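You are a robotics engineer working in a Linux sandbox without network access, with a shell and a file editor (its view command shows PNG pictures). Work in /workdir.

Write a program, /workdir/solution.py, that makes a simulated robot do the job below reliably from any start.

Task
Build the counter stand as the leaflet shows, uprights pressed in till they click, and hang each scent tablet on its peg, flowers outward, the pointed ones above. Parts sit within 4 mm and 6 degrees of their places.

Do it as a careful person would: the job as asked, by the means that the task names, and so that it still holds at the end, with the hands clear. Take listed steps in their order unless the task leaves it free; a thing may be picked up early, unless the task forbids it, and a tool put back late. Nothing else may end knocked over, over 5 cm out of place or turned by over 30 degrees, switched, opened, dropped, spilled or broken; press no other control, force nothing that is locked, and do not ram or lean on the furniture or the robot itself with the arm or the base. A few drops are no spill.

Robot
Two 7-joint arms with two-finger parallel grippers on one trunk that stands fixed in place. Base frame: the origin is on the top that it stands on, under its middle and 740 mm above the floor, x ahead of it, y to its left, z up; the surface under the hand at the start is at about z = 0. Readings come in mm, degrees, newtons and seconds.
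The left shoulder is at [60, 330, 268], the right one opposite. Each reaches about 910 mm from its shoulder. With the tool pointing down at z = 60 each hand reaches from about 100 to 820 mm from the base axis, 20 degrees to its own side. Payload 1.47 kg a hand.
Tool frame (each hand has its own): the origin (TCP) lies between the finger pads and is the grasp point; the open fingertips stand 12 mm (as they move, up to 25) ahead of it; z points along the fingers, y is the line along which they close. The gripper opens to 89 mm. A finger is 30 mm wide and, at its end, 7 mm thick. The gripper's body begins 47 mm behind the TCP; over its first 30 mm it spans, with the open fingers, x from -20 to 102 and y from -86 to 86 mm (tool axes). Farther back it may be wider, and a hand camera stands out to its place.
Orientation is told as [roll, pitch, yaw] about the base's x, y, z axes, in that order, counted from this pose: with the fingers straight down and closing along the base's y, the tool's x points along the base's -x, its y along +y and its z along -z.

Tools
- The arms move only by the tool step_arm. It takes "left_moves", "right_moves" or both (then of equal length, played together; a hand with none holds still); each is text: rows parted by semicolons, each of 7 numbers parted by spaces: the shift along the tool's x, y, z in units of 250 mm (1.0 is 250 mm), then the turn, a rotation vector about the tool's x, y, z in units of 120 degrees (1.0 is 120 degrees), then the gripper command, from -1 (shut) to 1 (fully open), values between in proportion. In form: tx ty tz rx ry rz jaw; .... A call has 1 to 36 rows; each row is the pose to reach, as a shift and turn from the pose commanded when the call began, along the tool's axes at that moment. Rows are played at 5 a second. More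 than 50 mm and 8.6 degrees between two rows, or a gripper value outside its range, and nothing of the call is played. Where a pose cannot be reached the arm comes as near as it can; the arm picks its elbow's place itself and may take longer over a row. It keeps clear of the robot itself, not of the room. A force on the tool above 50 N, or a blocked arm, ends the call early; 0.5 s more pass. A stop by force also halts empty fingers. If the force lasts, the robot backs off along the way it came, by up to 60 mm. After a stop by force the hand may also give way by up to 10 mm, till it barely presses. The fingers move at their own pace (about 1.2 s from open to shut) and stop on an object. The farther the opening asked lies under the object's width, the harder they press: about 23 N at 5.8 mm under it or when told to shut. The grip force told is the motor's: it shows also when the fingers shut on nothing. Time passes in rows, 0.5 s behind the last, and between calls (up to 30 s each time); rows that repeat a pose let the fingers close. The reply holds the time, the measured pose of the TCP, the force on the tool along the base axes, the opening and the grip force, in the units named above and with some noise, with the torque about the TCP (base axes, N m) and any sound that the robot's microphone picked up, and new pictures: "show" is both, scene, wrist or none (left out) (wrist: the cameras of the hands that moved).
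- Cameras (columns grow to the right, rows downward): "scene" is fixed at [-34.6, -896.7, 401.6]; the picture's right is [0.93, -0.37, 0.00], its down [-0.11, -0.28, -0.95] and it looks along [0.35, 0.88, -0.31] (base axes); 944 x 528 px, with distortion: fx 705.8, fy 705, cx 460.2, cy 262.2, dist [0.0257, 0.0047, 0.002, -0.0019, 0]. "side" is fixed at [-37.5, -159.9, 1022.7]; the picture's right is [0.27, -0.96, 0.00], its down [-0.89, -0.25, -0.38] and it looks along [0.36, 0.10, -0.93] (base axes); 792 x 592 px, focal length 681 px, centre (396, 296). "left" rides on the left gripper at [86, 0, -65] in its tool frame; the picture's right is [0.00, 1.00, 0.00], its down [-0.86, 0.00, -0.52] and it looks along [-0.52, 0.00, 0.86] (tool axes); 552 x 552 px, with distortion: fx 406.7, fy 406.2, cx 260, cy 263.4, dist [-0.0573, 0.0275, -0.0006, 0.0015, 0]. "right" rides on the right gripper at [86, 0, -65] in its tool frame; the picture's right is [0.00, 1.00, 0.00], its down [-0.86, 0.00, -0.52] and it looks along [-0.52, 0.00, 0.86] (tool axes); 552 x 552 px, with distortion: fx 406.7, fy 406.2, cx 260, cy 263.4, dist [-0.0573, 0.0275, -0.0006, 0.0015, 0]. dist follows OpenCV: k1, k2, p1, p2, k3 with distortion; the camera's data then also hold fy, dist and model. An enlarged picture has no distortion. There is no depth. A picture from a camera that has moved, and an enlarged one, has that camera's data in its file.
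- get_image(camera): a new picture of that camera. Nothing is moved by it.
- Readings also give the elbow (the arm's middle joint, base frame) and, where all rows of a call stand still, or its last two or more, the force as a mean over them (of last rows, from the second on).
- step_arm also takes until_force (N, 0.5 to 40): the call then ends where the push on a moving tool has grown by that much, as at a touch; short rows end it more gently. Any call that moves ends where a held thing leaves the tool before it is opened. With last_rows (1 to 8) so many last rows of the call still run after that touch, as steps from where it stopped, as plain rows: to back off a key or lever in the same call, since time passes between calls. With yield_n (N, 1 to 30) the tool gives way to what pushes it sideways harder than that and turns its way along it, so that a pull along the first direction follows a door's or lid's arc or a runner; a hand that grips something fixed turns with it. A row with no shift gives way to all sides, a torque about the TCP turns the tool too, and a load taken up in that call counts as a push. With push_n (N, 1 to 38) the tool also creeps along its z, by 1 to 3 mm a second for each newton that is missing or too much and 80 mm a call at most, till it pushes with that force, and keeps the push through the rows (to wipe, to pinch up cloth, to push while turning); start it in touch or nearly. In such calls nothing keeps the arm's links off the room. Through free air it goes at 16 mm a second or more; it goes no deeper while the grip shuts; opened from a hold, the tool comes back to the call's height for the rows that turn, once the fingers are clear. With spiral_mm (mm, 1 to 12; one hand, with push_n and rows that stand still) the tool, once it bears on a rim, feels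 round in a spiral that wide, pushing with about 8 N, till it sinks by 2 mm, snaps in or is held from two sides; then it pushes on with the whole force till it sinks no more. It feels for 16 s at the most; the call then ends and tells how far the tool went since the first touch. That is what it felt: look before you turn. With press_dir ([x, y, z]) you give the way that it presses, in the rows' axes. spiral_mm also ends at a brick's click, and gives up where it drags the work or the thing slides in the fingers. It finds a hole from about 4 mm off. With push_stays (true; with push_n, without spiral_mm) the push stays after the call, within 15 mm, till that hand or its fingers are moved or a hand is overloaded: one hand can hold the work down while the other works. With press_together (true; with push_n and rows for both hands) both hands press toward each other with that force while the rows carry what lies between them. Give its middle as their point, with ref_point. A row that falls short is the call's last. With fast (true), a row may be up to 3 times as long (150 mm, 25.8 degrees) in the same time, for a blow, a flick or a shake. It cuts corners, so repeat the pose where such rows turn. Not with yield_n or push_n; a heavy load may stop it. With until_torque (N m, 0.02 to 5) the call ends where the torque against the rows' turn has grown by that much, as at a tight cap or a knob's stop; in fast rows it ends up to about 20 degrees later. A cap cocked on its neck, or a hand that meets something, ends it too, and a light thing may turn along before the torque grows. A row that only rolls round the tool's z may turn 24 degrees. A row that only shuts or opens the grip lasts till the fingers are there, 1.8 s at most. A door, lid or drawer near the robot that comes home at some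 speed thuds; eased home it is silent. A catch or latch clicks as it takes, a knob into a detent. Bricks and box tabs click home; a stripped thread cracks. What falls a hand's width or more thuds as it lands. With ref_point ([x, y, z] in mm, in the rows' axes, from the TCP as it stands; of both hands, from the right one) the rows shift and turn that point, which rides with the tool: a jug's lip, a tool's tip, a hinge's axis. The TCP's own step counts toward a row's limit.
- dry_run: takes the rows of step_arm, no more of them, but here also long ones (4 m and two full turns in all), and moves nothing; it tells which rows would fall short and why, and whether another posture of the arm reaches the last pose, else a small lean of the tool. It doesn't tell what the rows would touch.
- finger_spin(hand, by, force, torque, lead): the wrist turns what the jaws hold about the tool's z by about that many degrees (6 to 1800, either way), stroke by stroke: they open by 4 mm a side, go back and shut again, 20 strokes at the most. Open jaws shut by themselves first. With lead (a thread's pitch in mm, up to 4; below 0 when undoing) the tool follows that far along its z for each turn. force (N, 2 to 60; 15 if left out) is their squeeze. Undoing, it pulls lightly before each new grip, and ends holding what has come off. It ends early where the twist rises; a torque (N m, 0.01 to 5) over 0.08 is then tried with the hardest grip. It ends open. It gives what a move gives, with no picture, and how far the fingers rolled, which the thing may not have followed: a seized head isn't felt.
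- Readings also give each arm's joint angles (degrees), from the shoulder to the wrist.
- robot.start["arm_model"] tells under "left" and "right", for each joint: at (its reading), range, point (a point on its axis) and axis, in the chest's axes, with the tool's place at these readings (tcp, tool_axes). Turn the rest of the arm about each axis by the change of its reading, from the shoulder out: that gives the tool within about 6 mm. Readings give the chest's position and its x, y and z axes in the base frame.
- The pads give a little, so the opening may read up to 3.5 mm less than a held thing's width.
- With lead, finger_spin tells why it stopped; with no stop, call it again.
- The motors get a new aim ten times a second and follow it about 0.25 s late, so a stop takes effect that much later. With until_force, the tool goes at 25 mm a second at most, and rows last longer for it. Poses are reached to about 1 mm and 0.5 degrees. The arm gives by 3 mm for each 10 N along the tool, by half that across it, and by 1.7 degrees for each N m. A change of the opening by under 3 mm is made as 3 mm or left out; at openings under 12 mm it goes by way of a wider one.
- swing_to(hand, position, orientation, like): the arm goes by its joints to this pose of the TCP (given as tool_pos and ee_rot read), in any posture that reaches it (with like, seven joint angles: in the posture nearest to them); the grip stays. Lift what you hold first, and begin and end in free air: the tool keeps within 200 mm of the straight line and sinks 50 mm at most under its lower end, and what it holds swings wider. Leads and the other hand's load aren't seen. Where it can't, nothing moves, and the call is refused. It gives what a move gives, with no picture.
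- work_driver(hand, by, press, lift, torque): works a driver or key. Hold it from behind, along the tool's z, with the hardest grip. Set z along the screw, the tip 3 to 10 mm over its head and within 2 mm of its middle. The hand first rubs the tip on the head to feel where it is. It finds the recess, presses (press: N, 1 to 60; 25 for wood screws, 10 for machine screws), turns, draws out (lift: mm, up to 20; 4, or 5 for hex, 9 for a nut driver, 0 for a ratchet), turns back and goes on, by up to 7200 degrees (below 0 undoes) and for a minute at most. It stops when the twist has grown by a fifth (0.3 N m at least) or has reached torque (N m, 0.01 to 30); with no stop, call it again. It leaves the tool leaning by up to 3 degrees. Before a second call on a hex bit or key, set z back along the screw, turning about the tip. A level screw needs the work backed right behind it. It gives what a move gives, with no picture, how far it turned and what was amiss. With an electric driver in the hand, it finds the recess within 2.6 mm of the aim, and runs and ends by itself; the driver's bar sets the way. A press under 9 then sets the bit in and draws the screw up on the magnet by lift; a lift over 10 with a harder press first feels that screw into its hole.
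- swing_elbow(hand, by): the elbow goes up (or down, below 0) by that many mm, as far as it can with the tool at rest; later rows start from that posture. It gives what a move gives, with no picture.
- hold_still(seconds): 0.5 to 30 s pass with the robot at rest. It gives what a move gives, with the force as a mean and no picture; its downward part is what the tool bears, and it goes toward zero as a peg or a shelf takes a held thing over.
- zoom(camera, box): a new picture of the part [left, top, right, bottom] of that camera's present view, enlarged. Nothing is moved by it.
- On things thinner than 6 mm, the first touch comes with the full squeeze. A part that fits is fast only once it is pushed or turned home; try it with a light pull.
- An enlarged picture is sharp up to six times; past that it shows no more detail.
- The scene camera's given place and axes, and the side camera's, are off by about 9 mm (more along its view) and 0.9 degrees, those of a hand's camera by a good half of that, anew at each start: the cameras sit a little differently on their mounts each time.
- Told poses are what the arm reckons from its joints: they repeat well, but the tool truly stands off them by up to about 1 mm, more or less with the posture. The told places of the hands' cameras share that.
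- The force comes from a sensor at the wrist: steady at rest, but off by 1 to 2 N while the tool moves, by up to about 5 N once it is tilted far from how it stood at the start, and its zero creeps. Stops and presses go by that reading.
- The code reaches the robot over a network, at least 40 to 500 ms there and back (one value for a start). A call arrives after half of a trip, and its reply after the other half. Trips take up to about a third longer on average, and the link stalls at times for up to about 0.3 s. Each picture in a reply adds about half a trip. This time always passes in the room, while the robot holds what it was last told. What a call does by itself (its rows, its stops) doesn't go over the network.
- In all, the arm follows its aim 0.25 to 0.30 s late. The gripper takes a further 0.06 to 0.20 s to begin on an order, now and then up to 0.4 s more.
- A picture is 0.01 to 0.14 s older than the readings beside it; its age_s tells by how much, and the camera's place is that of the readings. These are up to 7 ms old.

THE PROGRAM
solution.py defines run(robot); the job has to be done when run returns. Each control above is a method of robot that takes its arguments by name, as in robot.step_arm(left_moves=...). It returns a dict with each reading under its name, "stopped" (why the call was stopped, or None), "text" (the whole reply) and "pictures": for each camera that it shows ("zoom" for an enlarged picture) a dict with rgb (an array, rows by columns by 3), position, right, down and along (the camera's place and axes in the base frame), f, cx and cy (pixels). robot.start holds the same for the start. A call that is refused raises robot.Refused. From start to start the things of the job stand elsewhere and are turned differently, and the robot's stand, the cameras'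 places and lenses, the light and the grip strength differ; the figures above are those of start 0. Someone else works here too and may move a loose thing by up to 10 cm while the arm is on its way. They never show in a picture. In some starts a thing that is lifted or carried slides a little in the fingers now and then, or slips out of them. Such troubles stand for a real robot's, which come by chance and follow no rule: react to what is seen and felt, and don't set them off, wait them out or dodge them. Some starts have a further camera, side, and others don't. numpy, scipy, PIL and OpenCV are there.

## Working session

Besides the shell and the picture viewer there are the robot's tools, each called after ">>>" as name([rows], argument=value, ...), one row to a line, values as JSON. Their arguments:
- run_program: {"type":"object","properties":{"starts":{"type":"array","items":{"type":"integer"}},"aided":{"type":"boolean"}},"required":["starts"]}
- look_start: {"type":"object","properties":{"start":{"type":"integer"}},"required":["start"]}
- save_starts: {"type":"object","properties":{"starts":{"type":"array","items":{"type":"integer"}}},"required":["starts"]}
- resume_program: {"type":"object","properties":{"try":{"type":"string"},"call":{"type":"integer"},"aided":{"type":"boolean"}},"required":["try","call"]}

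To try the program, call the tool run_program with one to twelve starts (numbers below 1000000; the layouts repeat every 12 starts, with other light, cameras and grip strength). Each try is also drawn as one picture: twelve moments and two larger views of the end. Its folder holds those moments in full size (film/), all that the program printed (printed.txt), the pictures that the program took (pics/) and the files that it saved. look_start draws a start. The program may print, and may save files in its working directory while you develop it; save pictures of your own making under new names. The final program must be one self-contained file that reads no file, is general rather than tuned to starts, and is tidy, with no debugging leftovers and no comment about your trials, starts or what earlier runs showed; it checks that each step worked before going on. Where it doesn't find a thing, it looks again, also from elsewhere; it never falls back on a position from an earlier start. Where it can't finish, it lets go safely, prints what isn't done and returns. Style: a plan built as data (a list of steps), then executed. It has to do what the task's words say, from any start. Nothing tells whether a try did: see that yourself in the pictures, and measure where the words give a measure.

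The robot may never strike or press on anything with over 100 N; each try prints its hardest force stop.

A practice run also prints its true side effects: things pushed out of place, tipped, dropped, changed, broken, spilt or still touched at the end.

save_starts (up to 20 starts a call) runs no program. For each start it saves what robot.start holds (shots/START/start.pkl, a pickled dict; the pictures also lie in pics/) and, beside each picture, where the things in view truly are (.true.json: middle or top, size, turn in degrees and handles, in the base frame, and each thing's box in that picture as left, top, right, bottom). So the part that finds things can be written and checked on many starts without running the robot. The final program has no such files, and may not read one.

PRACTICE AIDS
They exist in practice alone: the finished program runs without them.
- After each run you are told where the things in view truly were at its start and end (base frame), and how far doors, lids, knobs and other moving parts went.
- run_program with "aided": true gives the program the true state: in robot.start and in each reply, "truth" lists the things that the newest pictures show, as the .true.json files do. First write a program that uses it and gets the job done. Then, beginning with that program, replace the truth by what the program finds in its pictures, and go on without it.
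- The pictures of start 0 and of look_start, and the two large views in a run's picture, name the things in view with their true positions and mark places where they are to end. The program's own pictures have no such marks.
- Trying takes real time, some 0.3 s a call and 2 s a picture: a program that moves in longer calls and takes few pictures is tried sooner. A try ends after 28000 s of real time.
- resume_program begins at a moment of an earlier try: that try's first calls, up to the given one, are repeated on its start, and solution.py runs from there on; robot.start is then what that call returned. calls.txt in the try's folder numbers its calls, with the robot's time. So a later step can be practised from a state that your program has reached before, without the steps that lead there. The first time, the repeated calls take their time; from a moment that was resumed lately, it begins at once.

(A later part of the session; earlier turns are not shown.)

```bash
cd /workdir && cat src/05_arm.py
```

```text
# ---------------------------------------------------------------- the arms

SHOULDER, UPPER_ARM, ELBOW, WRIST, FLANGE = 1, 2, 3, 5, 6   # joints whose points are used
SWIVELS = (0, -15, 15, -30, 30, -45, 45, -60, 60)
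LIMIT_MARGIN = np.array([6, 8, 8, 2, 8, 12, 5])
CLEARANCE = 25.0                  # what a swinging arm keeps from everything
PARKED = (-160, 18, 65, 80, 0, 85, 90)   # out to the side, with the shoulder's bulge turned away
RAISED = (-20, 0, 70, 0, 120)            # the middle joints, with the hand high up and near the shoulder
HAND_BALLS = HAND_BODY.balls(26) + (0, 0, 0, 2.0)


class Arm:
    """One arm: its kinematics, what it last read, and what it was last told."""

    def __init__(self, name, start):
        model, axes = start["arm_model"][name], start["chest axes"]
        chest = frame(start["chest position"], axes[0], axes[2])
        self.name, self.lens = name, Lens()
        self.rest = np.array(model["at"], float)
        self.low, self.high = np.array(model["range"], float).T
        self.points = carry(chest, model["point"])
        self.axes = unit(model["axis"]) @ chest[:3, :3].T
        self.rest_tool = chest @ frame(model["tcp"], model["tool_axes"][0], model["tool_axes"][2])
        self.cross = np.cross(np.eye(3), self.axes[:, None])
        self.shoulder = self.points[SHOULDER]
        foot = self.shoulder * (1, 1, 0)
        self.column = Solids.rod(foot, self.shoulder, 80)   # with the room that the robot keeps from it
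        self.read(start)
        self.aim, self.opening = self.tool, FULL_OPENING
        self.held = self.grip = self.pinch = None   # the part in the fingers, its pose there, its width
        self.way_out = []                           # the poses that lead back into free air
        self.resting = False                        # whether it is parked
        self.barred = []                            # postures that it couldn't be brought to

    def read(self, reply):
        def reading(key):
            return np.array(reply[f"{self.name}_{key}"], float)
        self.tool = tool_pose(reading("tool_pos"), reading("ee_rot"))
        self.joints, self.force = reading("joint angles"), reading("contact_force")
        self.width = float(reading("grip_width"))

    def chain(self, joints):
        """For rows of joint angles: the tool's poses, and the joints' points and axes."""
        a = np.radians(np.atleast_2d(joints) - self.rest)[..., None, None]
        turns = np.eye(3) + np.sin(a) * self.cross + (1 - np.cos(a)) * (self.cross @ self.cross)
        links = np.tile(np.eye(4), (len(a), 7, 1, 1))
        links[..., :3, :3] = turns
        links[..., :3, 3] = self.points - (turns @ self.points[..., None])[..., 0]
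        for k in range(1, 7):
            links[:, k] = links[:, k - 1] @ links[:, k]
        points = (links[..., :3, :3] @ self.points[..., None])[..., 0] + links[..., :3, 3]
        axes = (links[..., :3, :3] @ self.axes[..., None])[..., 0]
        return links[:, 6] @ self.rest_tool, points, axes

    def solve(self, joints, pose, swivels=None, rounds=8):
        """Least joint steps to the pose, as the arm takes them, and which rows get there."""
        for _ in range(rounds):
            tools, points, axes = self.chain(joints)
            turns = Rotation.from_matrix(pose[:3, :3] @ tools[:, :3, :3].transpose(0, 2, 1))
            error = np.hstack([(pose[:3, 3] - tools[:, :3, 3]) / 500, turns.as_rotvec()])
            reached = np.abs(error).max(1) < 5e-4
            slopes = np.dstack([np.cross(axes, tools[:, None, :3, 3] - points) / 500, axes])
            if swivels is not None:
                reach = unit(points[:, WRIST] - self.shoulder)
                level = unit(np.cross(Z, reach))
                a = np.radians(swivels)[:, None]
                across = np.cos(a) * level + np.sin(a) * np.cross(reach, level)
                elbow = np.cross(axes, points[:, ELBOW, None] - points) * (np.arange(7) < 3)[:, None]
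                slopes = np.dstack([slopes, np.einsum("njk,nk->nj", elbow, across) / 500])
                error = np.c_[error, np.einsum("nk,nk->n", self.shoulder - points[:, ELBOW], across) / 500]
            elif reached.all():
                break
            normal = slopes.transpose(0, 2, 1) @ slopes + 1e-4 * np.eye(error.shape[1])
            step = np.degrees(slopes @ np.linalg.solve(normal, error[..., None]))[..., 0]
            joints = joints + step / np.maximum(np.abs(step).max(1, keepdims=True) / 25, 1)
        return joints, reached

    def postures(self, pose):
        """Elbow-up postures for the pose, with the elbow swung aside by various angles."""
        offset = pose[:3, 3] - self.shoulder
        if norm(offset - 245 * pose[:3, 2]) > 715:
            return np.zeros((0, 7))
        radius = norm(offset[:2])
        seeds = np.array([(np.degrees(np.arctan2(offset[1], offset[0])) * self.axes[0, 2],
                           np.interp(radius, (250, 700), (-40, 40)), 0,
                           np.interp(radius, (250, 700), (150, 60)), 0, 70, roll)
                          for roll in range(-180, 180, 30)])
        best = (self.chain(seeds)[0][:, :3, :3] * pose[:3, :3]).sum((1, 2)).argmax()
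        joints, _ = self.solve(seeds[[best] * len(SWIVELS)], pose, SWIVELS, 11)
        joints, reached = self.solve(joints, pose)
        joints[:, ::2] = (joints[:, ::2] + 180) % 360 - 180
        for barred in self.barred:
            reached &= np.abs(joints - barred).max(1) > 10
        return joints[reached & (self.leeway(joints) > 0) & (np.abs(joints[:, 2]) < 80)]

    def strain(self, path):
        """How unhandy a joint path is: twisted, near a limit, or far from the present posture."""
        path = np.atleast_2d(path)
        return (0.05 * np.abs(path[:, [2, 4]]).max(0).sum() + 0.01 * np.abs(path[0] - self.joints).max()
                - 0.3 * min(self.leeway(path).min(), 12))

    def leeway(self, joints):
        """Degrees to spare before a joint nears its limit, or the arm is fully stretched or folded."""
        spare = (np.minimum(joints - self.low, self.high - joints) - LIMIT_MARGIN).min(-1)
        folded = 178.5 - 10.5 * ramp(joints[..., 2], 15, 45) - joints[..., 3]
        return np.minimum(spare, np.minimum(joints[..., 3] - 20, folded))

    def follow(self, joints, poses):
        """The joint paths through the poses, from those of the postures that can follow them."""
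        paths = joints[:, None]
        for pose in poses:
            if len(paths):
                joints, reached = self.solve(paths[:, -1], pose)
                good = reached & (self.leeway(joints) > 0) & (np.abs(joints - paths[:, -1]).max(1) < 20)
                paths = np.concatenate([paths, joints[:, None]], 1)[good]
        return list(paths[:, 1:])

    def links(self, joints):
        """The tool's poses, and the arm's links as rods: two ends and a radius each."""
        tools, p, axes = self.chain(joints)
        forearm = p[:, WRIST] + axes[:, 4] * ((p[:, ELBOW] - p[:, WRIST]) * axes[:, 4]).sum(1)[:, None]
        return tools, [(p[:, SHOULDER], p[:, UPPER_ARM], 62), (p[:, ELBOW], forearm, 74),
                       (forearm, p[:, WRIST], 58),
                       (p[:, WRIST] - 25 * axes[:, 5], p[:, WRIST] + 25 * axes[:, 5], 54)]

    def hand(self, opening, load=None):
        """Balls, in the tool's axes, that fill the hand and a load given as (shape, grip)."""
        balls = [HAND_BALLS, finger_balls(round(opening))]
        return np.vstack(balls + ([carry_balls(load[1], load[0].balls)] if load else []))

    @property
    def load(self):
        return (self.held.shape, self.grip) if self.held else None

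    def holds(self):
        return self.held is not None and abs(self.width - self.pinch) < 3.5

    def trunk(self, joints):
        """The column and the shoulder's bulge, with the room that the robot keeps from them."""
        bulge = self.shoulder - 60 * np.sign(self.shoulder[1]) * self.chain(joints)[2][0, SHOULDER]
        return Solids.join([self.column, Solids.rod(self.shoulder, bulge, 84)])

    def solids(self, joints):
        """The room that the robot makes the other arm leave to this one."""
        tools, rods = self.links(joints)
        hand = Solids.join([HAND_BODY, finger_solids(self.width)]).at(tools[0])
        links = [Solids.rod(a[0], b[0], radius) for a, b, radius in rods]
        return Solids.join([self.trunk(joints), Solids.join([hand, *links]).grown(30)])

    def gaps(self, path, room, hand=None):
        """The clearance at each posture of a path: of the links, and of the hand's balls if given."""
        tools, rods = self.links(path)
        balls = np.concatenate([np.dstack([a[:, None] + np.linspace(0, 1, 7)[:, None] * (b - a)[:, None],
                                           np.full((len(a), 7), radius)]) for a, b, radius in rods], 1)
        for k, tool in enumerate(tools):
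            gap = room.gap(balls[k])
            if hand is not None:
                at = carry_balls(tool, hand)
                upper = Solids.rod(rods[0][0][k], rods[0][1][k], 63)
                gap = min(gap, room.gap(at), Solids.join([self.column, upper]).gap(at))
            yield gap


@functools.cache
def finger_balls(opening):
    return finger_solids(opening).balls()


def between(start, end, step=20.0, angle=6.0):
    """Poses at even steps along the straight way from start to end, without the start."""
    shift, rotvec = end[:3, 3] - start[:3, 3], rotvec_of(end @ inv(start))
    count = int(max(np.ceil(norm(shift) / step), np.ceil(norm(rotvec) / angle), 1))
    return [move_by(*shift * t) @ turn(rotvec * t, start[:3, 3]) @ start
            for t in np.arange(1, count + 1) / count]


def through(poses, step=20.0, angle=6.0):
    return [poses[0]] + [p for a, b in zip(poses, poses[1:]) for p in between(a, b, step, angle)]


def hand_gap(hand, poses, room):
    """The least clearance of the hand's balls along the poses."""
    least = np.inf
    for pose in through(poses, 7.0, 3.0)[::-1]:
        least = min(least, room.gap(carry_balls(pose, hand)))
        if least < 0:
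            break
    return least


def line_up(arm, poses, room):
    """The best joint path for straight moves through the poses, or None."""
    way = through(poses)
    for path in sorted(arm.follow(arm.postures(way[0]), way), key=arm.strain):
        if all(gap > 6 for gap in arm.gaps(path, room)) and min(arm.gaps(path[::3], Solids(), HAND_BALLS)) > 8:
            return path
    return None


def swing_is_clear(arm, start, end, room, hand, wanted):
    """Whether the even joint move between two postures keeps the wanted clearance."""
    count = int(np.abs((end - start) * (1, 1, 0.8, 0.8, 0.5, 0.5, 0.3)).sum() / 3) + 3
    path = np.linspace(start, end, count)
    tools = arm.chain(path)[0]
    order = np.argsort(np.arange(count) * 0.618 % 1)
    return all(gap >= wanted(tools[k]) for k, gap in zip(order, arm.gaps(path[order], room, hand)))


def shortest_chain(nodes, is_clear):
    """The shortest chain of clear legs from the first node to the second, or None."""
    cost = np.linalg.norm((nodes[:, None] - nodes) * (1, 1, 1, 1, 0.6, 0.6, 0.4), axis=-1) + 25
    clear = set()
    for _ in range(400):
        before = dijkstra(cost, indices=0, return_predecessors=True)[1]
        if before[1] < 0:
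            break
        stops = [1]
        while stops[0]:
            stops.insert(0, before[stops[0]])
        for leg in (leg for leg in zip(stops, stops[1:]) if leg not in clear):
            if not is_clear(*nodes[list(leg)]):
                cost[leg] = cost[leg[::-1]] = 0
                break
            clear.add(leg)
        else:
            return list(nodes[stops[1:]])
    return None


def route(arm, goal, room, random):
    """Postures to swing through to the goal, by the shortest clear way that is found, or None."""
    nodes, hand = [arm.joints, goal], arm.hand(arm.width, arm.load)
    ends = list(zip(nodes, arm.chain(nodes)[0], arm.gaps(nodes, room, hand)))

    def wanted(tool):
        return min(CLEARANCE, *(gap - 2 + 0.12 * norm(tool[:3, 3] - end[:3, 3]) for _, end, gap in ends))

    def is_clear(start, end):
        return swing_is_clear(arm, start, end, room, hand, wanted)
    for (joints, tool, _), lift in itertools.product(ends, (50, 110, 190, 280)):
        nodes += [path[-1] for path in arm.follow(joints[None], between(tool, shifted(tool, lift * Z), 25))]
    nodes += [np.array([joints[0], *RAISED, joints[6]]) for joints in np.linspace(*nodes[:2], 4)]
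    for _ in range(5):
        stops = shortest_chain(np.array(nodes), is_clear)
        if stops:
            return stops
        for _ in range(20):
            a, b = (nodes[k] for k in random.integers(len(nodes), size=2))
            node = a + (b - a) * random.random() + random.normal(size=7) * (14, 12, 6, 12, 6, 10, 25)
            if arm.leeway(node) > 0 and next(arm.gaps(node, room, hand)) >= CLEARANCE:
                nodes.append(node)
    return None


def short_legs(arm, start, end):
    """Splits a joint move till the tool stays near the straight line of each piece."""
    places = arm.chain(np.linspace(start, end, 9))[0][:, :3, 3]
    bulge = np.linalg.norm(places - np.linspace(places[0], places[-1], 9), axis=1).max()
    if bulge < 90 and places[:, 2].min() > places[[0, -1], 2].min() - 25:
        return [end]
    middle = (start + end) / 2
    return short_legs(arm, start, middle) + short_legs(arm, middle, end)


class Setback(Exception):
    """Something didn't go as planned; the step is taken up again from what is then seen."""


class NoWay(Setback):
    """The arm can't get there from where it is."""


class Rig:
    """The robot's controls, in terms of poses."""

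    def __init__(self, robot):
        self.robot = robot
        self.arms = [Arm(name, robot.start) for name in HANDS]
        self.heard, self.random = "", np.random.default_rng(0)

    def other(self, arm):
        return next(other for other in self.arms if other is not arm)

    def note(self, reply):
        for arm in self.arms:
            arm.read(reply)
        return reply

    def play(self, arm, poses, **options):
        """One call of step_arm through these poses."""
        rows = []
        for pose in poses:
            change = inv(arm.aim) @ pose
            values = [*change[:3, 3] / 250, *rotvec_of(change) / 120, 2 * arm.opening / FULL_OPENING - 1]
            rows.append(" ".join(f"{value:.5f}" for value in values))
        try:
            reply = self.note(self.robot.step_arm(**{arm.name + "_moves": ";".join(rows)}, **options))
        except self.robot.Refused as refusal:
            raise Setback(f"a move was refused: {refusal}") from refusal
        self.heard += str(reply.get("heard") or "")
        way = through([arm.aim, *poses], 0.5) if reply["stopped"] else poses[-1:]
        arm.aim = min(way, key=lambda pose: norm(pose[:3, 3] - arm.tool[:3, 3]))
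        if {"push_n", "yield_n"} & set(options) or norm(arm.aim[:3, 3] - arm.tool[:3, 3]) > 4 + norm(arm.force) / 2:
            arm.aim = arm.tool
        return reply

    def glide(self, arm, *poses, step=25.0, **options):
        """Straight moves through the poses; tells whether the tool got to the last one."""
        way = through([arm.aim, *poses], step, 6.0)[1:]
        for first in range(0, len(way), 36):
            if self.play(arm, way[first:first + 36], **options)["stopped"]:
                return False
        return True

    def move(self, arm, *poses):
        """Straight moves through free air."""
        if not self.glide(arm, *poses):
            raise Setback("the hand was stopped on its way")

    def ease(self, arm, *poses, force=8.0):
        """Slow straight moves close to things, which end at the first touch."""
        if not self.glide(arm, *poses, step=5.0, until_force=force):
            raise Setback("the hand met something on its way")

    def set_fingers(self, arm, opening):
        arm.opening = min(opening, FULL_OPENING)
        self.play(arm, [arm.aim] * 2)

    def look(self, arm, at_load=False):
        """A picture from the hand's camera; what the hand holds only blocks it, unless it is looked at."""
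        picture = self.play(arm, [arm.aim], show="wrist")["pictures"][arm.name]
        blinds = [each.trunk(each.joints).grown(-22) for each in self.arms]
        if arm.held and not at_load:
            blinds.append(arm.held.shape.solids.at(arm.tool @ arm.grip))
        return View(picture, arm.lens, arm.width, Solids.join(blinds))

    def swing(self, arm, joints, pose=None, splits=3):
        """An even joint move; one that is refused is made in halves."""
        pose = arm.chain(joints)[0][0] if pose is None else pose
        try:
            reply = self.note(self.robot.swing_to(
                hand=arm.name, position=pose[:3, 3].tolist(), orientation=tool_angles(pose).tolist(),
                like=joints.tolist()))
        except self.robot.Refused as refusal:
            if not splits:
                raise NoWay(f"a swing was refused: {refusal}") from refusal
            self.swing(arm, (arm.joints + joints) / 2, None, splits - 1)
            return self.swing(arm, joints, pose, splits - 1)
        arm.aim = arm.tool if reply["stopped"] else pose
        if reply["stopped"]:
            raise Setback(f"a swing was stopped: {reply['stopped']}")

    def travel(self, arm, joints, pose, room):
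        """Takes the arm through free air to a posture, with the tool at the pose."""
        stops = route(arm, joints, room, self.random)
        try:
            if stops is None:
                raise NoWay("no clear way was found for the arm")
            legs = [leg for a, b in zip([arm.joints] + stops, stops) for leg in short_legs(arm, a, b)]
            for leg in legs[:-1]:
                self.swing(arm, leg)
            self.swing(arm, joints, pose)
        except NoWay:
            arm.barred.append(joints)
            raise
```

```bash
cd /workdir && cat src/06_parts.py src/07_scene.py
```

```text
# ---------------------------------------------------------------- the parts and how they are handled

UNUSUAL = 10.0   # grasps that cost this much are only thought of when no other will do


@dataclass(eq=False)
class Grasp:
    """The tool's pose in a part's axes, the part's width there, and how open the fingers come."""
    tool: np.ndarray
    width: float
    opening: float
    cost: float


def grasps_at(point, closing, approach, width, opening, cost):
    """The two grasps with the TCP at a point, with the camera on one side or on the other."""
    return [Grasp(frame(point, side * np.cross(closing, approach), approach), width, opening, cost)
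            for side in (1, -1)]


def slanted(direction, about, angle):
    return carry(turn(angle * np.asarray(about, float)), direction)


def grasps_lying(floor, closing, down, leans, width, opening, cost=UNUSUAL):
    """Grasps of a part that lies on the table at the point floor, leaning about the closing line."""
    grasps = []
    for lean in leans:
        approach, angle = slanted(down, closing, lean), np.radians(abs(lean))
        tip = np.array(floor) - down * (1.5 + 15.5 * np.sin(angle))
        grasps += grasps_at(tip - fingertip(width) * approach, closing, approach, width, opening, cost)
    return grasps


def stands(pose):
    return pose[2, 2] > 0.95


class Thing:
    """Something on the table: its shape, and its pose when that is known."""
    holder = Solids()                 # what it stands in when it is as supplied
    supplied = np.eye(4)              # how it then stands
    rests = ()                        # the other ways in which it can rest on the table
    leans = ()                        # and the ways in which it may lean on something
    turns = (np.eye(4),)              # the turns that leave it looking the same
    play = (6, 6, 0.7, 0.2, 0.2, 2)   # how far it may be from where it was last seen
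    guesses = 3                       # how many places a search tries for it
    marks = np.zeros((1, 3))          # the points, from its centre, by which its place is judged

    def __init__(self, name, shape):
        self.name, self.shape = name, shape
        self.pose, self.stand, self.placed = None, Solids(), False
        self.last_seen = None         # its pose when it was lost from sight

    def lose(self, pose):
        self.last_seen, self.pose, self.placed = pose, None, False

    def expected(self):
        """Where to look first when it has been lost, with the play to allow there, or None."""
        return self.last_seen, self.play

    def centre(self, pose):
        return carry(pose, self.shape.centre)

    def in_holder(self, pose):
        return stands(pose) and abs(pose[2, 3] - self.supplied[2, 3]) < 3

    def play_at(self, pose):
        return self.play if stands(pose) and pose[2, 3] < self.supplied[2, 3] + 3 else (5, 5, 1.5, 3, 3, 4)

    def lies(self):
        """The ways in which it may have come to rest after a fall: flat, raised, or leaning."""
        flat = [*self.rests, *([] if len(self.holder.radii) else [self.supplied])]
        return flat, [shifted(rest, 16 * Z) for rest in flat] + list(self.leans)

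    def both_ways(self, pose):
        """The poses that a search doesn't tell from this one."""
        return [pose, turn(180 * Z, self.centre(pose)) @ pose]

    def oriented(self, pose, views, others):
        """The pose, turned round if something other than its edges shows that it should be."""
        return pose

    def miss(self, pose, goal):
        """How far a pose is from a goal, in mm and degrees."""
        def angle(turned):
            return norm(rotvec_of(inv(turned) @ pose))
        goal, marks = min((goal @ spin for spin in self.turns), key=angle), self.shape.centre + self.marks
        return np.array([max(map(norm, carry(pose, marks) - carry(goal, marks))), angle(goal)])


class Base(Thing):
    back = np.zeros(3)                # the way that its back faces, once that is known

    def oriented(self, pose, views, others):
        return pose @ turn(180 * Z) if pose[:3, 1] @ self.back < 0 else pose


class Leaflet(Thing):
    play = (8, 8, 2, 1.5, 0.3, 2)
    guesses = 1


class Part(Thing):
    """A part of the stand, with its seat in the axes of the thing that carries it."""
    way_in = ()                       # offsets from the seat: free air, the entry, the end
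    release = 6.0                     # how much wider the fingers go to let it go
    slack = (1, 1, 5, 1, 1, 1)        # how far it may be from its seat once it is let go there
    tolerance = (3.0, 4.0)            # how near its seat it has to be seen: mm and degrees
    secure = True                     # false while it still has to click
    returnable = False                # whether it goes back into its holder as into its seat

    def __init__(self, name, shape, support, seat):
        super().__init__(name, shape)
        self.support, self.seat = support, seat
        self.home = None              # where it was taken from its holder, if it can go back there

    @property
    def goal(self):
        return self.support.pose @ self.seat

    def expected(self):
        apart = self.centre(self.last_seen) - self.centre(self.goal)
        return (self.goal, np.add(self.slack, 1)) if norm(apart[:2]) < 40 else None

    @staticmethod
    def short_of(arm, goal):
        """Where the held part is, in the axes of its goal."""
        return (inv(goal) @ arm.tool @ arm.grip)[:3, 3]

    @staticmethod
    def tool_at(arm, goal, offset):
        return goal @ move_by(*offset) @ inv(arm.grip)

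    @staticmethod
    def feel_for_hole(rig, arm, force):
        rig.play(arm, [arm.aim] * 3, push_n=force, spiral_mm=5, press_dir=(-arm.aim[2, :3]).tolist())


class Upright(Part):
    holder = Solids.box((-30, -30, -8), (30, 30, FOOT_TENON - 0.5))
    supplied = move_by(0, 0, 8)
    rests = (move_by(0, 0, 8) @ turn(90 * Y),)
    turns = tuple(turn(angle * Z) for angle in range(0, 360, 6))
    play = (5, 5, 0.7, 1, 1, 0)
    guesses = 5
    way_in = (55 * Z, (FOOT_TENON + 5) * Z, 0 * Z)
    release = 14.0
    slack = (1.5, 1.5, 3, 1, 1, 0)
    secure, returnable = False, True

    def __init__(self, name, length, support, seat):
        super().__init__(name, upright_shape(length), support, seat)
        self.grasps = grasps_at((0, 0, length - 43), X, -Z, 16, 34, 0)[:1]
        for z in (length - 45, length - 70):
            self.grasps += grasps_lying((0, 8, z), X, Y, (-40, -20, 0), 16, 36)

    def insert(self, rig, arm, goal):
        """Lowers the tenon into its socket and presses on till it clicks."""
        rig.heard = ""
        rig.glide(arm, self.tool_at(arm, goal, -4 * Z), step=2.0, until_force=6)
        if self.short_of(arm, goal)[2] > FOOT_TENON - 6:
            self.feel_for_hole(rig, arm, 10)
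        if self.short_of(arm, goal)[2] > 6:
            raise Setback("the tenon didn't go into its socket")
        for force in (26, 36):
            if "snap" not in rig.heard:
                rig.glide(arm, shifted(arm.aim, -force * 0.6 * Z), step=1.0, until_force=force)
                rig.glide(arm, shifted(arm.aim, (arm.tool[2, 3] - arm.aim[2, 3]) * Z))
        self.secure = "snap" in rig.heard


class Rail(Part):
    rests = (move_by(0, 11, 9) @ turn(90 * X) @ turn(180 * Z), move_by(0, 0, RAIL_HEIGHT) @ turn(180 * Y))
    play = (6, 6, 0.7, 0.2, 0.2, 1.5)
    way_in = (55 * Z, (TOP_TENON + 5) * Z, 0 * Z)
    release = 16.0
    slack = (1, 1, 7, 1, 2, 0.4)
    tolerance = (3.0, 1.5)

    def __init__(self, name, slotted, support, seat):
        super().__init__(name, rail_shape(slotted), support, seat)
        self.grasps = [grasp for tilt in (0, -15, 15) for grasp in grasps_at(
            (0, 0, 29 + abs(tilt) / 6), Y, slanted(-Z, Y, tilt), RAIL_WIDTH, 40, abs(tilt) / 5)]
        self.grasps += grasps_lying((0, 9, 11), Z, Y, (0, -20, 20, -38, 38), RAIL_HEIGHT, 42)
        for x in (-61.5, 61.5, -123, 123):
            lean, cost = -20 * np.sign(x), UNUSUAL + abs(x) / 10
            self.grasps += grasps_at((x, 0, 29), Y, -Z, RAIL_WIDTH, 40, cost)
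            self.grasps += grasps_at((x, 0, 32), Y, slanted(-Z, Y, -lean), RAIL_WIDTH, 40, cost)
            self.grasps += grasps_lying((x, 9, 11), Z, Y, (0, -lean), RAIL_HEIGHT, 42, cost)

    def insert(self, rig, arm, goal):
        """Lowers the rail over both tenons, giving way sideways, till it lies on the shoulders."""
        for push in range(4):
            height = self.short_of(arm, goal)[2]
            if push == 2 and height > TOP_TENON - 3.5:
                self.feel_for_hole(rig, arm, 8)
            elif height > 7:
                rig.glide(arm, shifted(arm.aim, -(height + 3) * Z), step=1.5, until_force=9, yield_n=2)
        if self.short_of(arm, goal)[2] > TOP_TENON - 6:
            raise Setback("the rail didn't go over the tenons")


class Tablet(Part):
    holder = Solids.box((-36, -28, -6), (36, 28, 9.5))
    supplied = move_by(0, 0, 6)
    rests = (move_by(0, -31, 5) @ turn(-90 * X), np.eye(4), move_by(-31, 0, 21) @ turn(90 * Y))
    leans = tuple(move_by(0, 0, z) @ turn(-tilt * X) @ turn(roll * Y) @ move_by(0, 0, -31)
                  for tilt, roll, z in ((90, 0, 22), (60, 0, 28), (30, 0, 40), (60, 90, 26), (25, 90, 34),
                                        (60, 180, 28), (30, 180, 40), (45, 45, 34), (45, -45, 34)))
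    play = (5, 5, 0.7, 1.5, 0.5, 5)
    way_in = (np.array([0, -42, HANG_DROP]), np.array([0, -27, HANG_DROP]), HANG_DROP * Z)
    release = 5.5
    slack = (1, 4, 1, 2, 2, 3)
    tolerance = (3.5, 5.5)
    FACE = np.array([(x, 0, z) for x in np.arange(-12, 13, 1.5) for z in np.arange(17, 39, 1.5)])

    def __init__(self, name, pointed, colour, support, peg):
        seat = move_by(PEG_XS[peg], -HANG_AHEAD, PEG_Z - HANG_DROP - EYELET_Z)
        super().__init__(name, tablet_shape(pointed, colour), support, seat)
        self.grasps = []
        for tilt in (15, 11, 7, 22, 30, 0, -12, -24, -36):
            approach = slanted(-Z, X, tilt)
            pad = np.array([0, -7 if tilt > 0 else 0, 29.5])
            self.grasps += grasps_at(pad - 12 * approach, X, approach, TABLET_WIDTH, 53, abs(tilt - 15) / 6)
        for tilt in (0, -25, 25, -12, 12, -36, 36, -48, 48):
            approach = slanted(-Z, Y, tilt)
            self.grasps += grasps_at(38 * Z - 13 * approach, Y, approach, 10, 22, 7 + abs(tilt) / 9)
        for tilt in (-18, -30, -42, -54, 42):
            approach = slanted(-Z, X, tilt)
            self.grasps += grasps_at(33 * Z - 16 * approach, X, approach, TABLET_WIDTH, 51, UNUSUAL)
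        for side in (-1, 1):
            leans = side * np.array([-48, -36, -20, 0, 20, 40])
            self.grasps += grasps_lying((0, 5 * side, 22), X, side * Y, leans, TABLET_WIDTH, 56)
            self.grasps += grasps_lying((0, 5 * side, 31), Z, side * Y, (0, -25, 25), TABLET_HEIGHT, 76)
            self.grasps += grasps_lying((-side, 0, 25), Y, side * X, (0, -25, 25), 10, 24)

    def both_ways(self, pose):
        return [pose] if stands(pose) else super().both_ways(pose)

    def flowers(self, pose, views, others):
        """From -1 to 1: how clearly the pictures show a patterned front and a plain back."""
        evidence, weight = 0.0, 0.5
        for view in views:
            toward = carry(inv(pose), view.eye) - self.shape.centre
            points = carry(pose, self.FACE + 5 * np.sign(toward[1]) * Y)
            pixels = view.project(points)
            seen = view.inside(pixels) & ~Solids.join([others, view.blinds]).hides(points, view.eye, margin=1.5)
            if seen.mean() > 0.5:
                colours = np.log(view.sample(view.smooth, pixels[None])[0, seen] + 12)
                x, _, z = self.FACE[seen].T / 25
                shading = np.column_stack([x, x * z, *(z ** k for k in range(4))])
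                rest = colours - shading @ np.linalg.lstsq(shading, colours, rcond=None)[0]
                pattern = np.percentile(np.linalg.norm(rest, axis=1), 80)
                worth = ramp(abs(toward[1]) * view.focal[0] / norm(toward) ** 2, 0.15, 0.6) * seen.mean()
                evidence -= worth * np.sign(toward[1]) * np.clip(2 * np.log(pattern / 0.11 + 1e-3), -1, 1)
                weight += worth
        return evidence / weight

    def oriented(self, pose, views, others):
        return pose @ turn(180 * Z) if self.flowers(pose, views, others) < -0.2 else pose

    def insert(self, rig, arm, goal):
        """Slides the eyelet over the peg and lowers it on to it."""
        rig.glide(arm, self.tool_at(arm, goal, self.way_in[-1]), step=2.0, until_force=3.5)
        if self.short_of(arm, goal)[1] < -3:
            raise Setback("the eyelet didn't go over the peg")
        rig.glide(arm, self.tool_at(arm, goal, 0.7 * Z), step=0.8, until_force=2)


class Sign(Part):
    holder = Solids.box((-72, -19, -6), (72, 19, 9.5))
    supplied = move_by(0, 0, 6)
    rests = (move_by(0, -25, 3) @ turn(-90 * X),)
    turns = (np.eye(4), turn(180 * Z))
    play = (6, 6, 0.7, 1.5, 0.2, 3)
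    way_in = (45 * Z, (SLOT_DEPTH + 5) * Z, 0 * Z)
    release = 20.0
    slack = (3.5, 1.5, 4, 3, 3, 0.5)
    marks = np.array([(-60, 0, -25), (60, 0, -25)])
    tolerance = (5.0, 8.0)
    returnable = True

    def __init__(self, name, support):
        super().__init__(name, sign_shape(), support, move_by(0, 0, RAIL_HEIGHT - SLOT_DEPTH))
        self.grasps = [grasp for tilt in (0, 15, -15, 30, -30, 45, -45) for grasp in grasps_at(
            (0.8 * tilt, 0, 46), Y, slanted(-Z, Y, tilt), 6, 30, abs(tilt) / 5)[:1]]

    def insert(self, rig, arm, goal):
        """Dips one corner into the slot, slides it to the slot's end, and lowers the other after it."""
        def corner():
            return carry(inv(goal) @ arm.tool @ arm.grip, -60 * X) + 60 * X

        def held_at(x, y, z, tilt=6.0):
            return goal @ move_by(x, y, z) @ turn(-tilt * Y, -60 * X) @ inv(arm.grip)
        for across in (0, -1.2, 1.2):
            rig.move(arm, held_at(8, across, SLOT_DEPTH + 6))
            rig.glide(arm, held_at(8, across, -5), step=0.8, until_force=2.5)
            if corner()[2] < 4:
                break
        else:
            raise Setback("its corner didn't go into the slot")
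        height = corner()[2] + 3.5
        rig.move(arm, held_at(8, across, height))
        if rig.glide(arm, held_at(-9.5, across, height), step=0.5, until_force=2.5):
            raise Setback("its corner didn't meet the slot's end")
        along = corner()[0]
        rig.glide(arm, *(held_at(along, across, height, tilt) for tilt in np.linspace(5.5, 0, 9)),
                  held_at(along, across, height - 7, 0), step=1.0, until_force=4)
        if self.short_of(arm, goal)[2] > height + 1:
            raise Setback("the sign didn't go into the slot")


# ---------------------------------------------------------------- what is known about the table

AREA = ((60, -620), (760, 520))   # the part of the top that is searched
TOP = Solids.box((-400, -1500, -200), (1500, 1500, 0))
FIXTURES = Solids.join([
    Solids.box((-150, -50, 0), (68, 50, 112), 15), Solids.box((-200, -45, 0), (20, 45, 1200)),  # the mast
    Solids.box((715, -1500, 0), (1000, 1500, 2000)),                                            # the wall
    Solids.box((130, 530, 0), (900, 1500, 90)), Solids.box((500, 530, 0), (900, 1500, 280))])   # others' work
LEANING_PLAY = (8, 8, 8, 11, 11, 9)
SURE, PLAIN = 0.5, 0.77           # the qualities from which a fit counts, and is beyond doubt


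class Scene:
    """The things on the table, where they were last seen, and the room that they leave."""

    def __init__(self):
        self.base, self.leaflet = Base("base", base_shape()), Leaflet("leaflet", leaflet_shape())
        self.parts = stand_parts(self.base)
        self.things = [self.base, self.leaflet, *self.parts]
        self.tall = [self.leaflet, *(part for part in self.parts if isinstance(part, Upright))]
        self.surveyed = False

    def solids(self, *without, holders=True):
        known = [thing.shape.solids.at(thing.pose) for thing in self.things
                 if thing.pose is not None and thing not in without]
        return Solids.join(known + [thing.stand for thing in self.things if holders])

    def room(self, *without):
        """All that is in the way; until the survey is done, also wherever unseen things may be."""
        solids = [self.solids(*without), FIXTURES]
        if self.leaflet.pose is None:
            solids.append(Solids.box((480, -900, 0), (900, 900, 280)))
        else:
            solids.append(Solids.box((-210, 150, 0), (210, 300, 265)).at(self.leaflet.pose))
        if not self.surveyed:
            heights = [2 * thing.shape.centre[2] for thing in self.parts if thing.pose is None]
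            solids.append(Solids.box((170, -900, 0), (900, 900, max(heights, default=0) + 15)))
        return Solids.join(solids)

    def put(self, thing, pose):
        """Notes a thing's pose; what is mounted on it goes along, and so does its holder."""
        thing.pose = pose
        if thing.in_holder(pose) and not thing.placed:
            thing.stand = thing.holder.at(placed(*pose[:3, 3], yaw_of(pose)))
        for part in self.parts:
            if part.placed and part.support is thing:
                self.put(part, part.goal)

    def hiding(self, thing, pose):
        """The solids that may hide a thing at this pose."""
        holder = thing.holder.at(pose) if thing.in_holder(pose) else Solids()
        return Solids.join([self.solids(thing, holders=False), holder])

    def refit(self, thing, pose, views, spread=None, also=Solids()):
        """Fits a thing near a pose, in the best of the views."""
        spread = thing.play_at(pose) if spread is None else spread
        others = Solids.join([self.hiding(thing, pose), also])
        pivot = placed(*thing.centre(pose), yaw_of(pose))
        found = fit(thing.shape, pose, best_views(thing.shape, pose, views, others, 3), spread, others, pivot)
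        found.pose = thing.oriented(found.pose, views, others)
        return found

    def spot_base(self, views):
        """The base as the best single view shows it, for a camera that isn't calibrated yet."""
        base = self.base
        fits = [fit(base.shape, pose, [view], UNCALIBRATED)
                for seed in Atlas(views, *AREA).scan(base.shape, base.supplied, 3)
                for pose in base.both_ways(seed) for view in views]
        best = max(fits, key=lambda found: found.quality * found.share, default=None)
        if best and best.quality * best.share > SURE:
            base.pose = placed(*best.pose[:2, 3], 0, yaw_of(best.pose))

    def sightings(self, thing, atlas, fallen):
        """Fits of the thing at the likeliest places, as it is supplied or as it may have fallen."""
        flat, askew = thing.lies() if fallen else ([thing.supplied], [])
        for rests, leaning in ((flat, False), (askew, True)):
            for seed in (seed for rest in rests for seed in atlas.scan(thing.shape, rest, thing.guesses)):
                play = np.array(LEANING_PLAY if leaning else thing.play_at(seed))
                for pose in thing.both_ways(seed):
                    found = self.refit(thing, pose, atlas.views, play * (1, 1, 1, 1, 1, 1 if leaning else 3))
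                    if found.quality > 0.6 * SURE:
                        yield self.refit(thing, found.pose, atlas.views, play / 2)

    def is_possible(self, thing, pose):
        """Whether a part has room at this pose, or a heavy thing could have been pushed there."""
        if isinstance(thing, Part):
            taken = Solids.join([self.solids(thing, holders=False), TOP])
            return taken.gap(carry_balls(pose, thing.shape.balls)) > -3
        return thing.last_seen is None or thing.miss(pose, thing.last_seen)[0] < 160

    def find(self, things, views, fallen=True):
        """Searches the views for these things, the plainest first; returns those that it didn't find."""
        atlas = Atlas(views, *AREA)
        for thing in things:
            thing.pose = None
        for has_fallen, least in ((False, PLAIN), (False, SURE), (True, SURE))[:2 + fallen]:
            missing = [thing for thing in things if thing.pose is None and (thing.rests or not has_fallen)]
            sightings = [(shape, found) for shape, thing in {thing.shape: thing for thing in missing}.items()
                         for found in self.sightings(thing, atlas, has_fallen) if found.trust > least]
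            for shape, found in sorted(sightings, key=lambda entry: -entry[1].trust * entry[1].share ** 0.5):
                thing = next((thing for thing in missing if thing.shape is shape and thing.pose is None), None)
                if thing and self.is_possible(thing, found.pose):
                    self.put(thing, found.pose)
        for thing in (thing for thing in things if thing.pose is not None):
            again = self.refit(thing, thing.pose, views, np.minimum(thing.play_at(thing.pose), 1.5))
            if again.quality > SURE:
                self.put(thing, again.pose)
        return [thing for thing in things if thing.pose is None]


def stand_parts(base):
    """The parts, each with its seat as the leaflet shows it."""
    def upright(row, side):
        length = RAIL_Z[row] + TOP_TENON - BASE_TOP + FOOT_TENON
        seat = move_by(SOCKET_X * (1 if side == "right" else -1), ROW_Y[row], BASE_TOP - FOOT_TENON)
        return Upright(f"{side} {'tall' if row == 'upper' else 'short'} upright", length, base, seat)
    parts = [upright(row, side) for row in ("upper", "lower") for side in ("left", "right")]
    lower = Rail("plain rail", False, base, move_by(0, ROW_Y["lower"], RAIL_Z["lower"]))
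    upper = Rail("slotted rail", True, base, move_by(0, ROW_Y["upper"], RAIL_Z["upper"]))
    parts += [lower, upper]
    parts += [Tablet(f"{colour} arched tablet", False, colour, lower, peg)
              for peg, colour in enumerate(("pink", "yellow", "blue", "green"))]
    parts += [Tablet(f"{colour} pointed tablet", True, colour, upper, peg)
              for peg, colour in enumerate(("purple", "green", "pink", "yellow"))]
    return parts + [Sign("header sign", upper)]
```

```bash
cd /workdir && cat src/08_planning.py
```

```text
# ---------------------------------------------------------------- choosing grasps and ways

HOVER_HEIGHTS = (25, 65, 110)
LEAST_GAP = 1.0
LEVEL = 0.1   # the most that the fingers may point upward


@dataclass
class Way:
    """Straight moves of the tool that begin and end in free air, and the posture to begin in."""
    cost: float
    joints: np.ndarray
    poses: list
    part_pose: np.ndarray


def backed_off(part, grip, tool):
    """The tool's pose drawn back along the fingers till they are clear of the part."""
    balls = carry_balls(grip, part.shape.balls)
    near = balls[np.abs(balls[:, 0]) < 16 + balls[:, 3] + 20]
    return tool @ move_by(0, 0, (near[:, 2] - near[:, 3]).min() - 35)


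class Planner:
    """Finds ways for the arms that keep clear of what the scene holds."""

    def __init__(self, rig, scene):
        self.rig, self.scene = rig, scene
        self.daring = 0.0   # grows with each setback, so that the next choices are other ones

    def whim(self):
        return self.daring * self.rig.random.normal()

    def room(self, arm, *without):
        other = self.rig.other(arm)
        return Solids.join([self.scene.room(*without), TOP, other.solids(PARKED)])

    def easiest_posture(self, arm, poses, room):
        """The easiest posture with the tool at one of the poses, of which earlier ones are preferred."""
        hand = arm.hand(arm.width, arm.load)
        options = [(arm.strain(joints) + 0.5 * rank + self.whim(), joints, pose)
                   for rank, pose in enumerate(poses) for joints in arm.postures(pose)]
        for _, joints, pose in sorted(options, key=lambda option: option[0]):
            if next(arm.gaps(joints, room, hand)) > 15:
                return joints, pose
        raise NoWay("the arm can't get there")

    def best_way(self, arm, options, room, hands):
        """Of (clearance, poses, part's pose), the best that the arm can follow, from as far as it can.

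        The way begins and ends some way up, or else back along the fingers; hands are the
        balls that fill the hand as it comes and as it goes.
        """
        def promise(option):
            strain = min(map(arm.strain, arm.postures(option[1][0])), default=np.inf)
            return strain - min(option[0], 8) + self.whim()
        for gap, poses, part_pose in sorted(options, key=promise)[:10]:
            for outward in (Z, -poses[0][:3, 2]):
                way = None
                for height in HOVER_HEIGHTS:
                    whole = [shifted(poses[0], height * outward), *poses, shifted(poses[-1], height * outward)]
                    if min(hand_gap(hands[0], whole[:2], room), hand_gap(hands[1], whole[-2:], room)) < 2:
                        break
                    path = line_up(arm, whole, room)
                    if path is None or way and arm.strain(path) > way.cost + min(gap, 8) + 2:
                        break
                    way = Way(arm.strain(path) - min(gap, 8), path[0], whole, part_pose)
                if way:
                    return way
        return None

    def way_to_take(self, arm, part, pose, grasp):
        """The way to a grasp of the part at this pose, and out again with it."""
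        room, grip, options = self.room(arm, part), inv(grasp.tool), []
        with_part = Solids.join([room, part.shape.solids.at(pose)])
        hands = arm.hand(grasp.opening), arm.hand(grasp.width, (part.shape, grip))
        seated = part.miss(pose, part.goal)[0] < 22
        out = [part.goal[:3, :3] @ offset for offset in part.way_in[::-1]] if seated else [35 * Z]
        for turned in (pose @ spin for spin in part.turns):
            tool = turned @ grasp.tool
            if tool[2, 2] > LEVEL:
                continue
            near = backed_off(part, grip, tool)
            gap = hand_gap(hands[0], [near, tool], with_part)
            if gap > LEAST_GAP:
                options.append((gap, [near, tool, *(shifted(tool, shift) for shift in out)], turned))
        return self.best_way(arm, options, room, hands)

    def way_to_leave(self, arm, part, grip, width, goal, way_in):
        """The way to bring a held part to a goal by these offsets, and to go from it."""
        room, options = self.room(arm, part), []
        with_part = Solids.join([room, part.shape.solids.at(goal)])
        hands = arm.hand(width, (part.shape, grip)), arm.hand(width + part.release)
        for turned in (goal @ spin for spin in part.turns):
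            poses = [shifted(turned @ inv(grip), goal[:3, :3] @ offset) for offset in way_in]
            if poses[-1][2, 2] > LEVEL:
                continue
            away = backed_off(part, grip, poses[-1])
            gap = hand_gap(hands[1], [away, poses[-1]], with_part)
            if gap > 0:
                gap = min(gap + 1, hand_gap(arm.hand(width), poses, room), hand_gap(hands[0], poses[:2], room) + 5)
            if gap > LEAST_GAP:
                options.append((gap, [*poses, away], turned))
        return self.best_way(arm, options, room, hands)

    def way_to_seat(self, arm, part, grip, width):
        return self.way_to_leave(arm, part, grip, width, part.goal, part.way_in)

    def choose(self, part):
        """An arm, a grasp and the way to it, with the test that a stopover has to pass.

        Best is a grasp that reaches the seat. Else the part is first set down so that one
        does, or at least so that it can be stood up.
        """
        @functools.cache
        def to_seat(arm, grasp):
            return self.way_to_seat(arm, part, inv(grasp.tool), grasp.width)

        @functools.cache
        def takes(unusual):
            return [(grasp.cost + way.cost + 4 * arm.resting + self.whim(), arm, grasp, way)
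                    for arm, grasp in pairs if (grasp.cost >= UNUSUAL) == unusual
                    and (way := self.way_to_take(arm, part, part.pose, grasp))]

        def mountable(pose):
            return any(to_seat(arm, grasp) and self.way_to_take(arm, part, pose, grasp)
                       for arm, grasp in pairs if grasp.cost < UNUSUAL)

        def raisable(pose):
            return any(self.way_to_take(arm, part, pose, grasp) for arm, grasp in pairs if grasp.tool[2, 2] < -0.6)
        pairs = sorted(itertools.product(self.rig.arms, part.grasps), key=lambda pair: pair[1].cost)
        for suits, unusual in itertools.product((mountable, raisable), (False, True)):
            direct = [(cost + to_seat(arm, grasp).cost, arm, grasp, way)
                      for cost, arm, grasp, way in takes(unusual) if to_seat(arm, grasp)]
            for _, arm, grasp, way in sorted(direct or takes(unusual), key=lambda take: take[0]):
                if direct or self.way_to_stopover(arm, part, inv(grasp.tool), grasp.width, suits):
                    return arm, grasp, way, suits
        raise NoWay("no grasp was found that leads to its place")

    def free_spots(self, arm, part):
        """Places on the table with plenty of room about them, the handiest for the arm first."""
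        room, handy = self.scene.room(part), arm.shoulder * (1, 0.6, 0) + 300 * X
        radius = norm(part.shape.centre) + 10
        spots = [np.array([x, y, 0.0]) for x in range(180, 600, 30) for y in range(-390, 400, 30)
                 if np.hypot(x - arm.shoulder[0], abs(y) - abs(arm.shoulder[1])) > 170]
        gaps = [room.gap(np.array([[*spot[:2], z, radius] for z in (20, 120)])) for spot in spots]
        chosen = []
        for spot, gap in sorted(zip(spots, gaps), key=lambda entry: norm(entry[0] - handy) - 8 * (entry[1] + self.whim())):
            if gap > 10 and all(norm(spot - other) > 100 for other in chosen):
                chosen.append(spot)
        return chosen[:4]

    def way_to_stopover(self, arm, part, grip, width, suits=None):
        """The way to put a held part back into its holder or down on the table, in a pose that suits.

        If any pose will do, the last resort is to lower it as it hangs under the hand.
        """
        rests = sorted(part.lies()[0], key=stands, reverse=True)
        if suits is None:
            hanging = tool_pose((0, 0, 0), (0, 0, 0))
            balls = carry_balls(hanging, arm.hand(width, (part.shape, grip)))
            rests.append(shifted(hanging @ grip, (2 - min(balls[:, 2] - balls[:, 3])) * Z))
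        poses = [placed(*spot, yaw) @ rest for rest in rests
                 for spot in self.free_spots(arm, part) for yaw in (-90, -45, -135, 0, 180, 45, 135, 90)]
        goals = [(pose, [pose[2, :3] * z for z in (50, 8, 0)]) for pose in poses]
        for goal, way_in in [(part.home, part.way_in)] * (part.home is not None) + goals:
            way = self.way_to_leave(arm, part, grip, width, goal, way_in)
            if way and (suits is None or suits(goal)):
                return way
        return None
```

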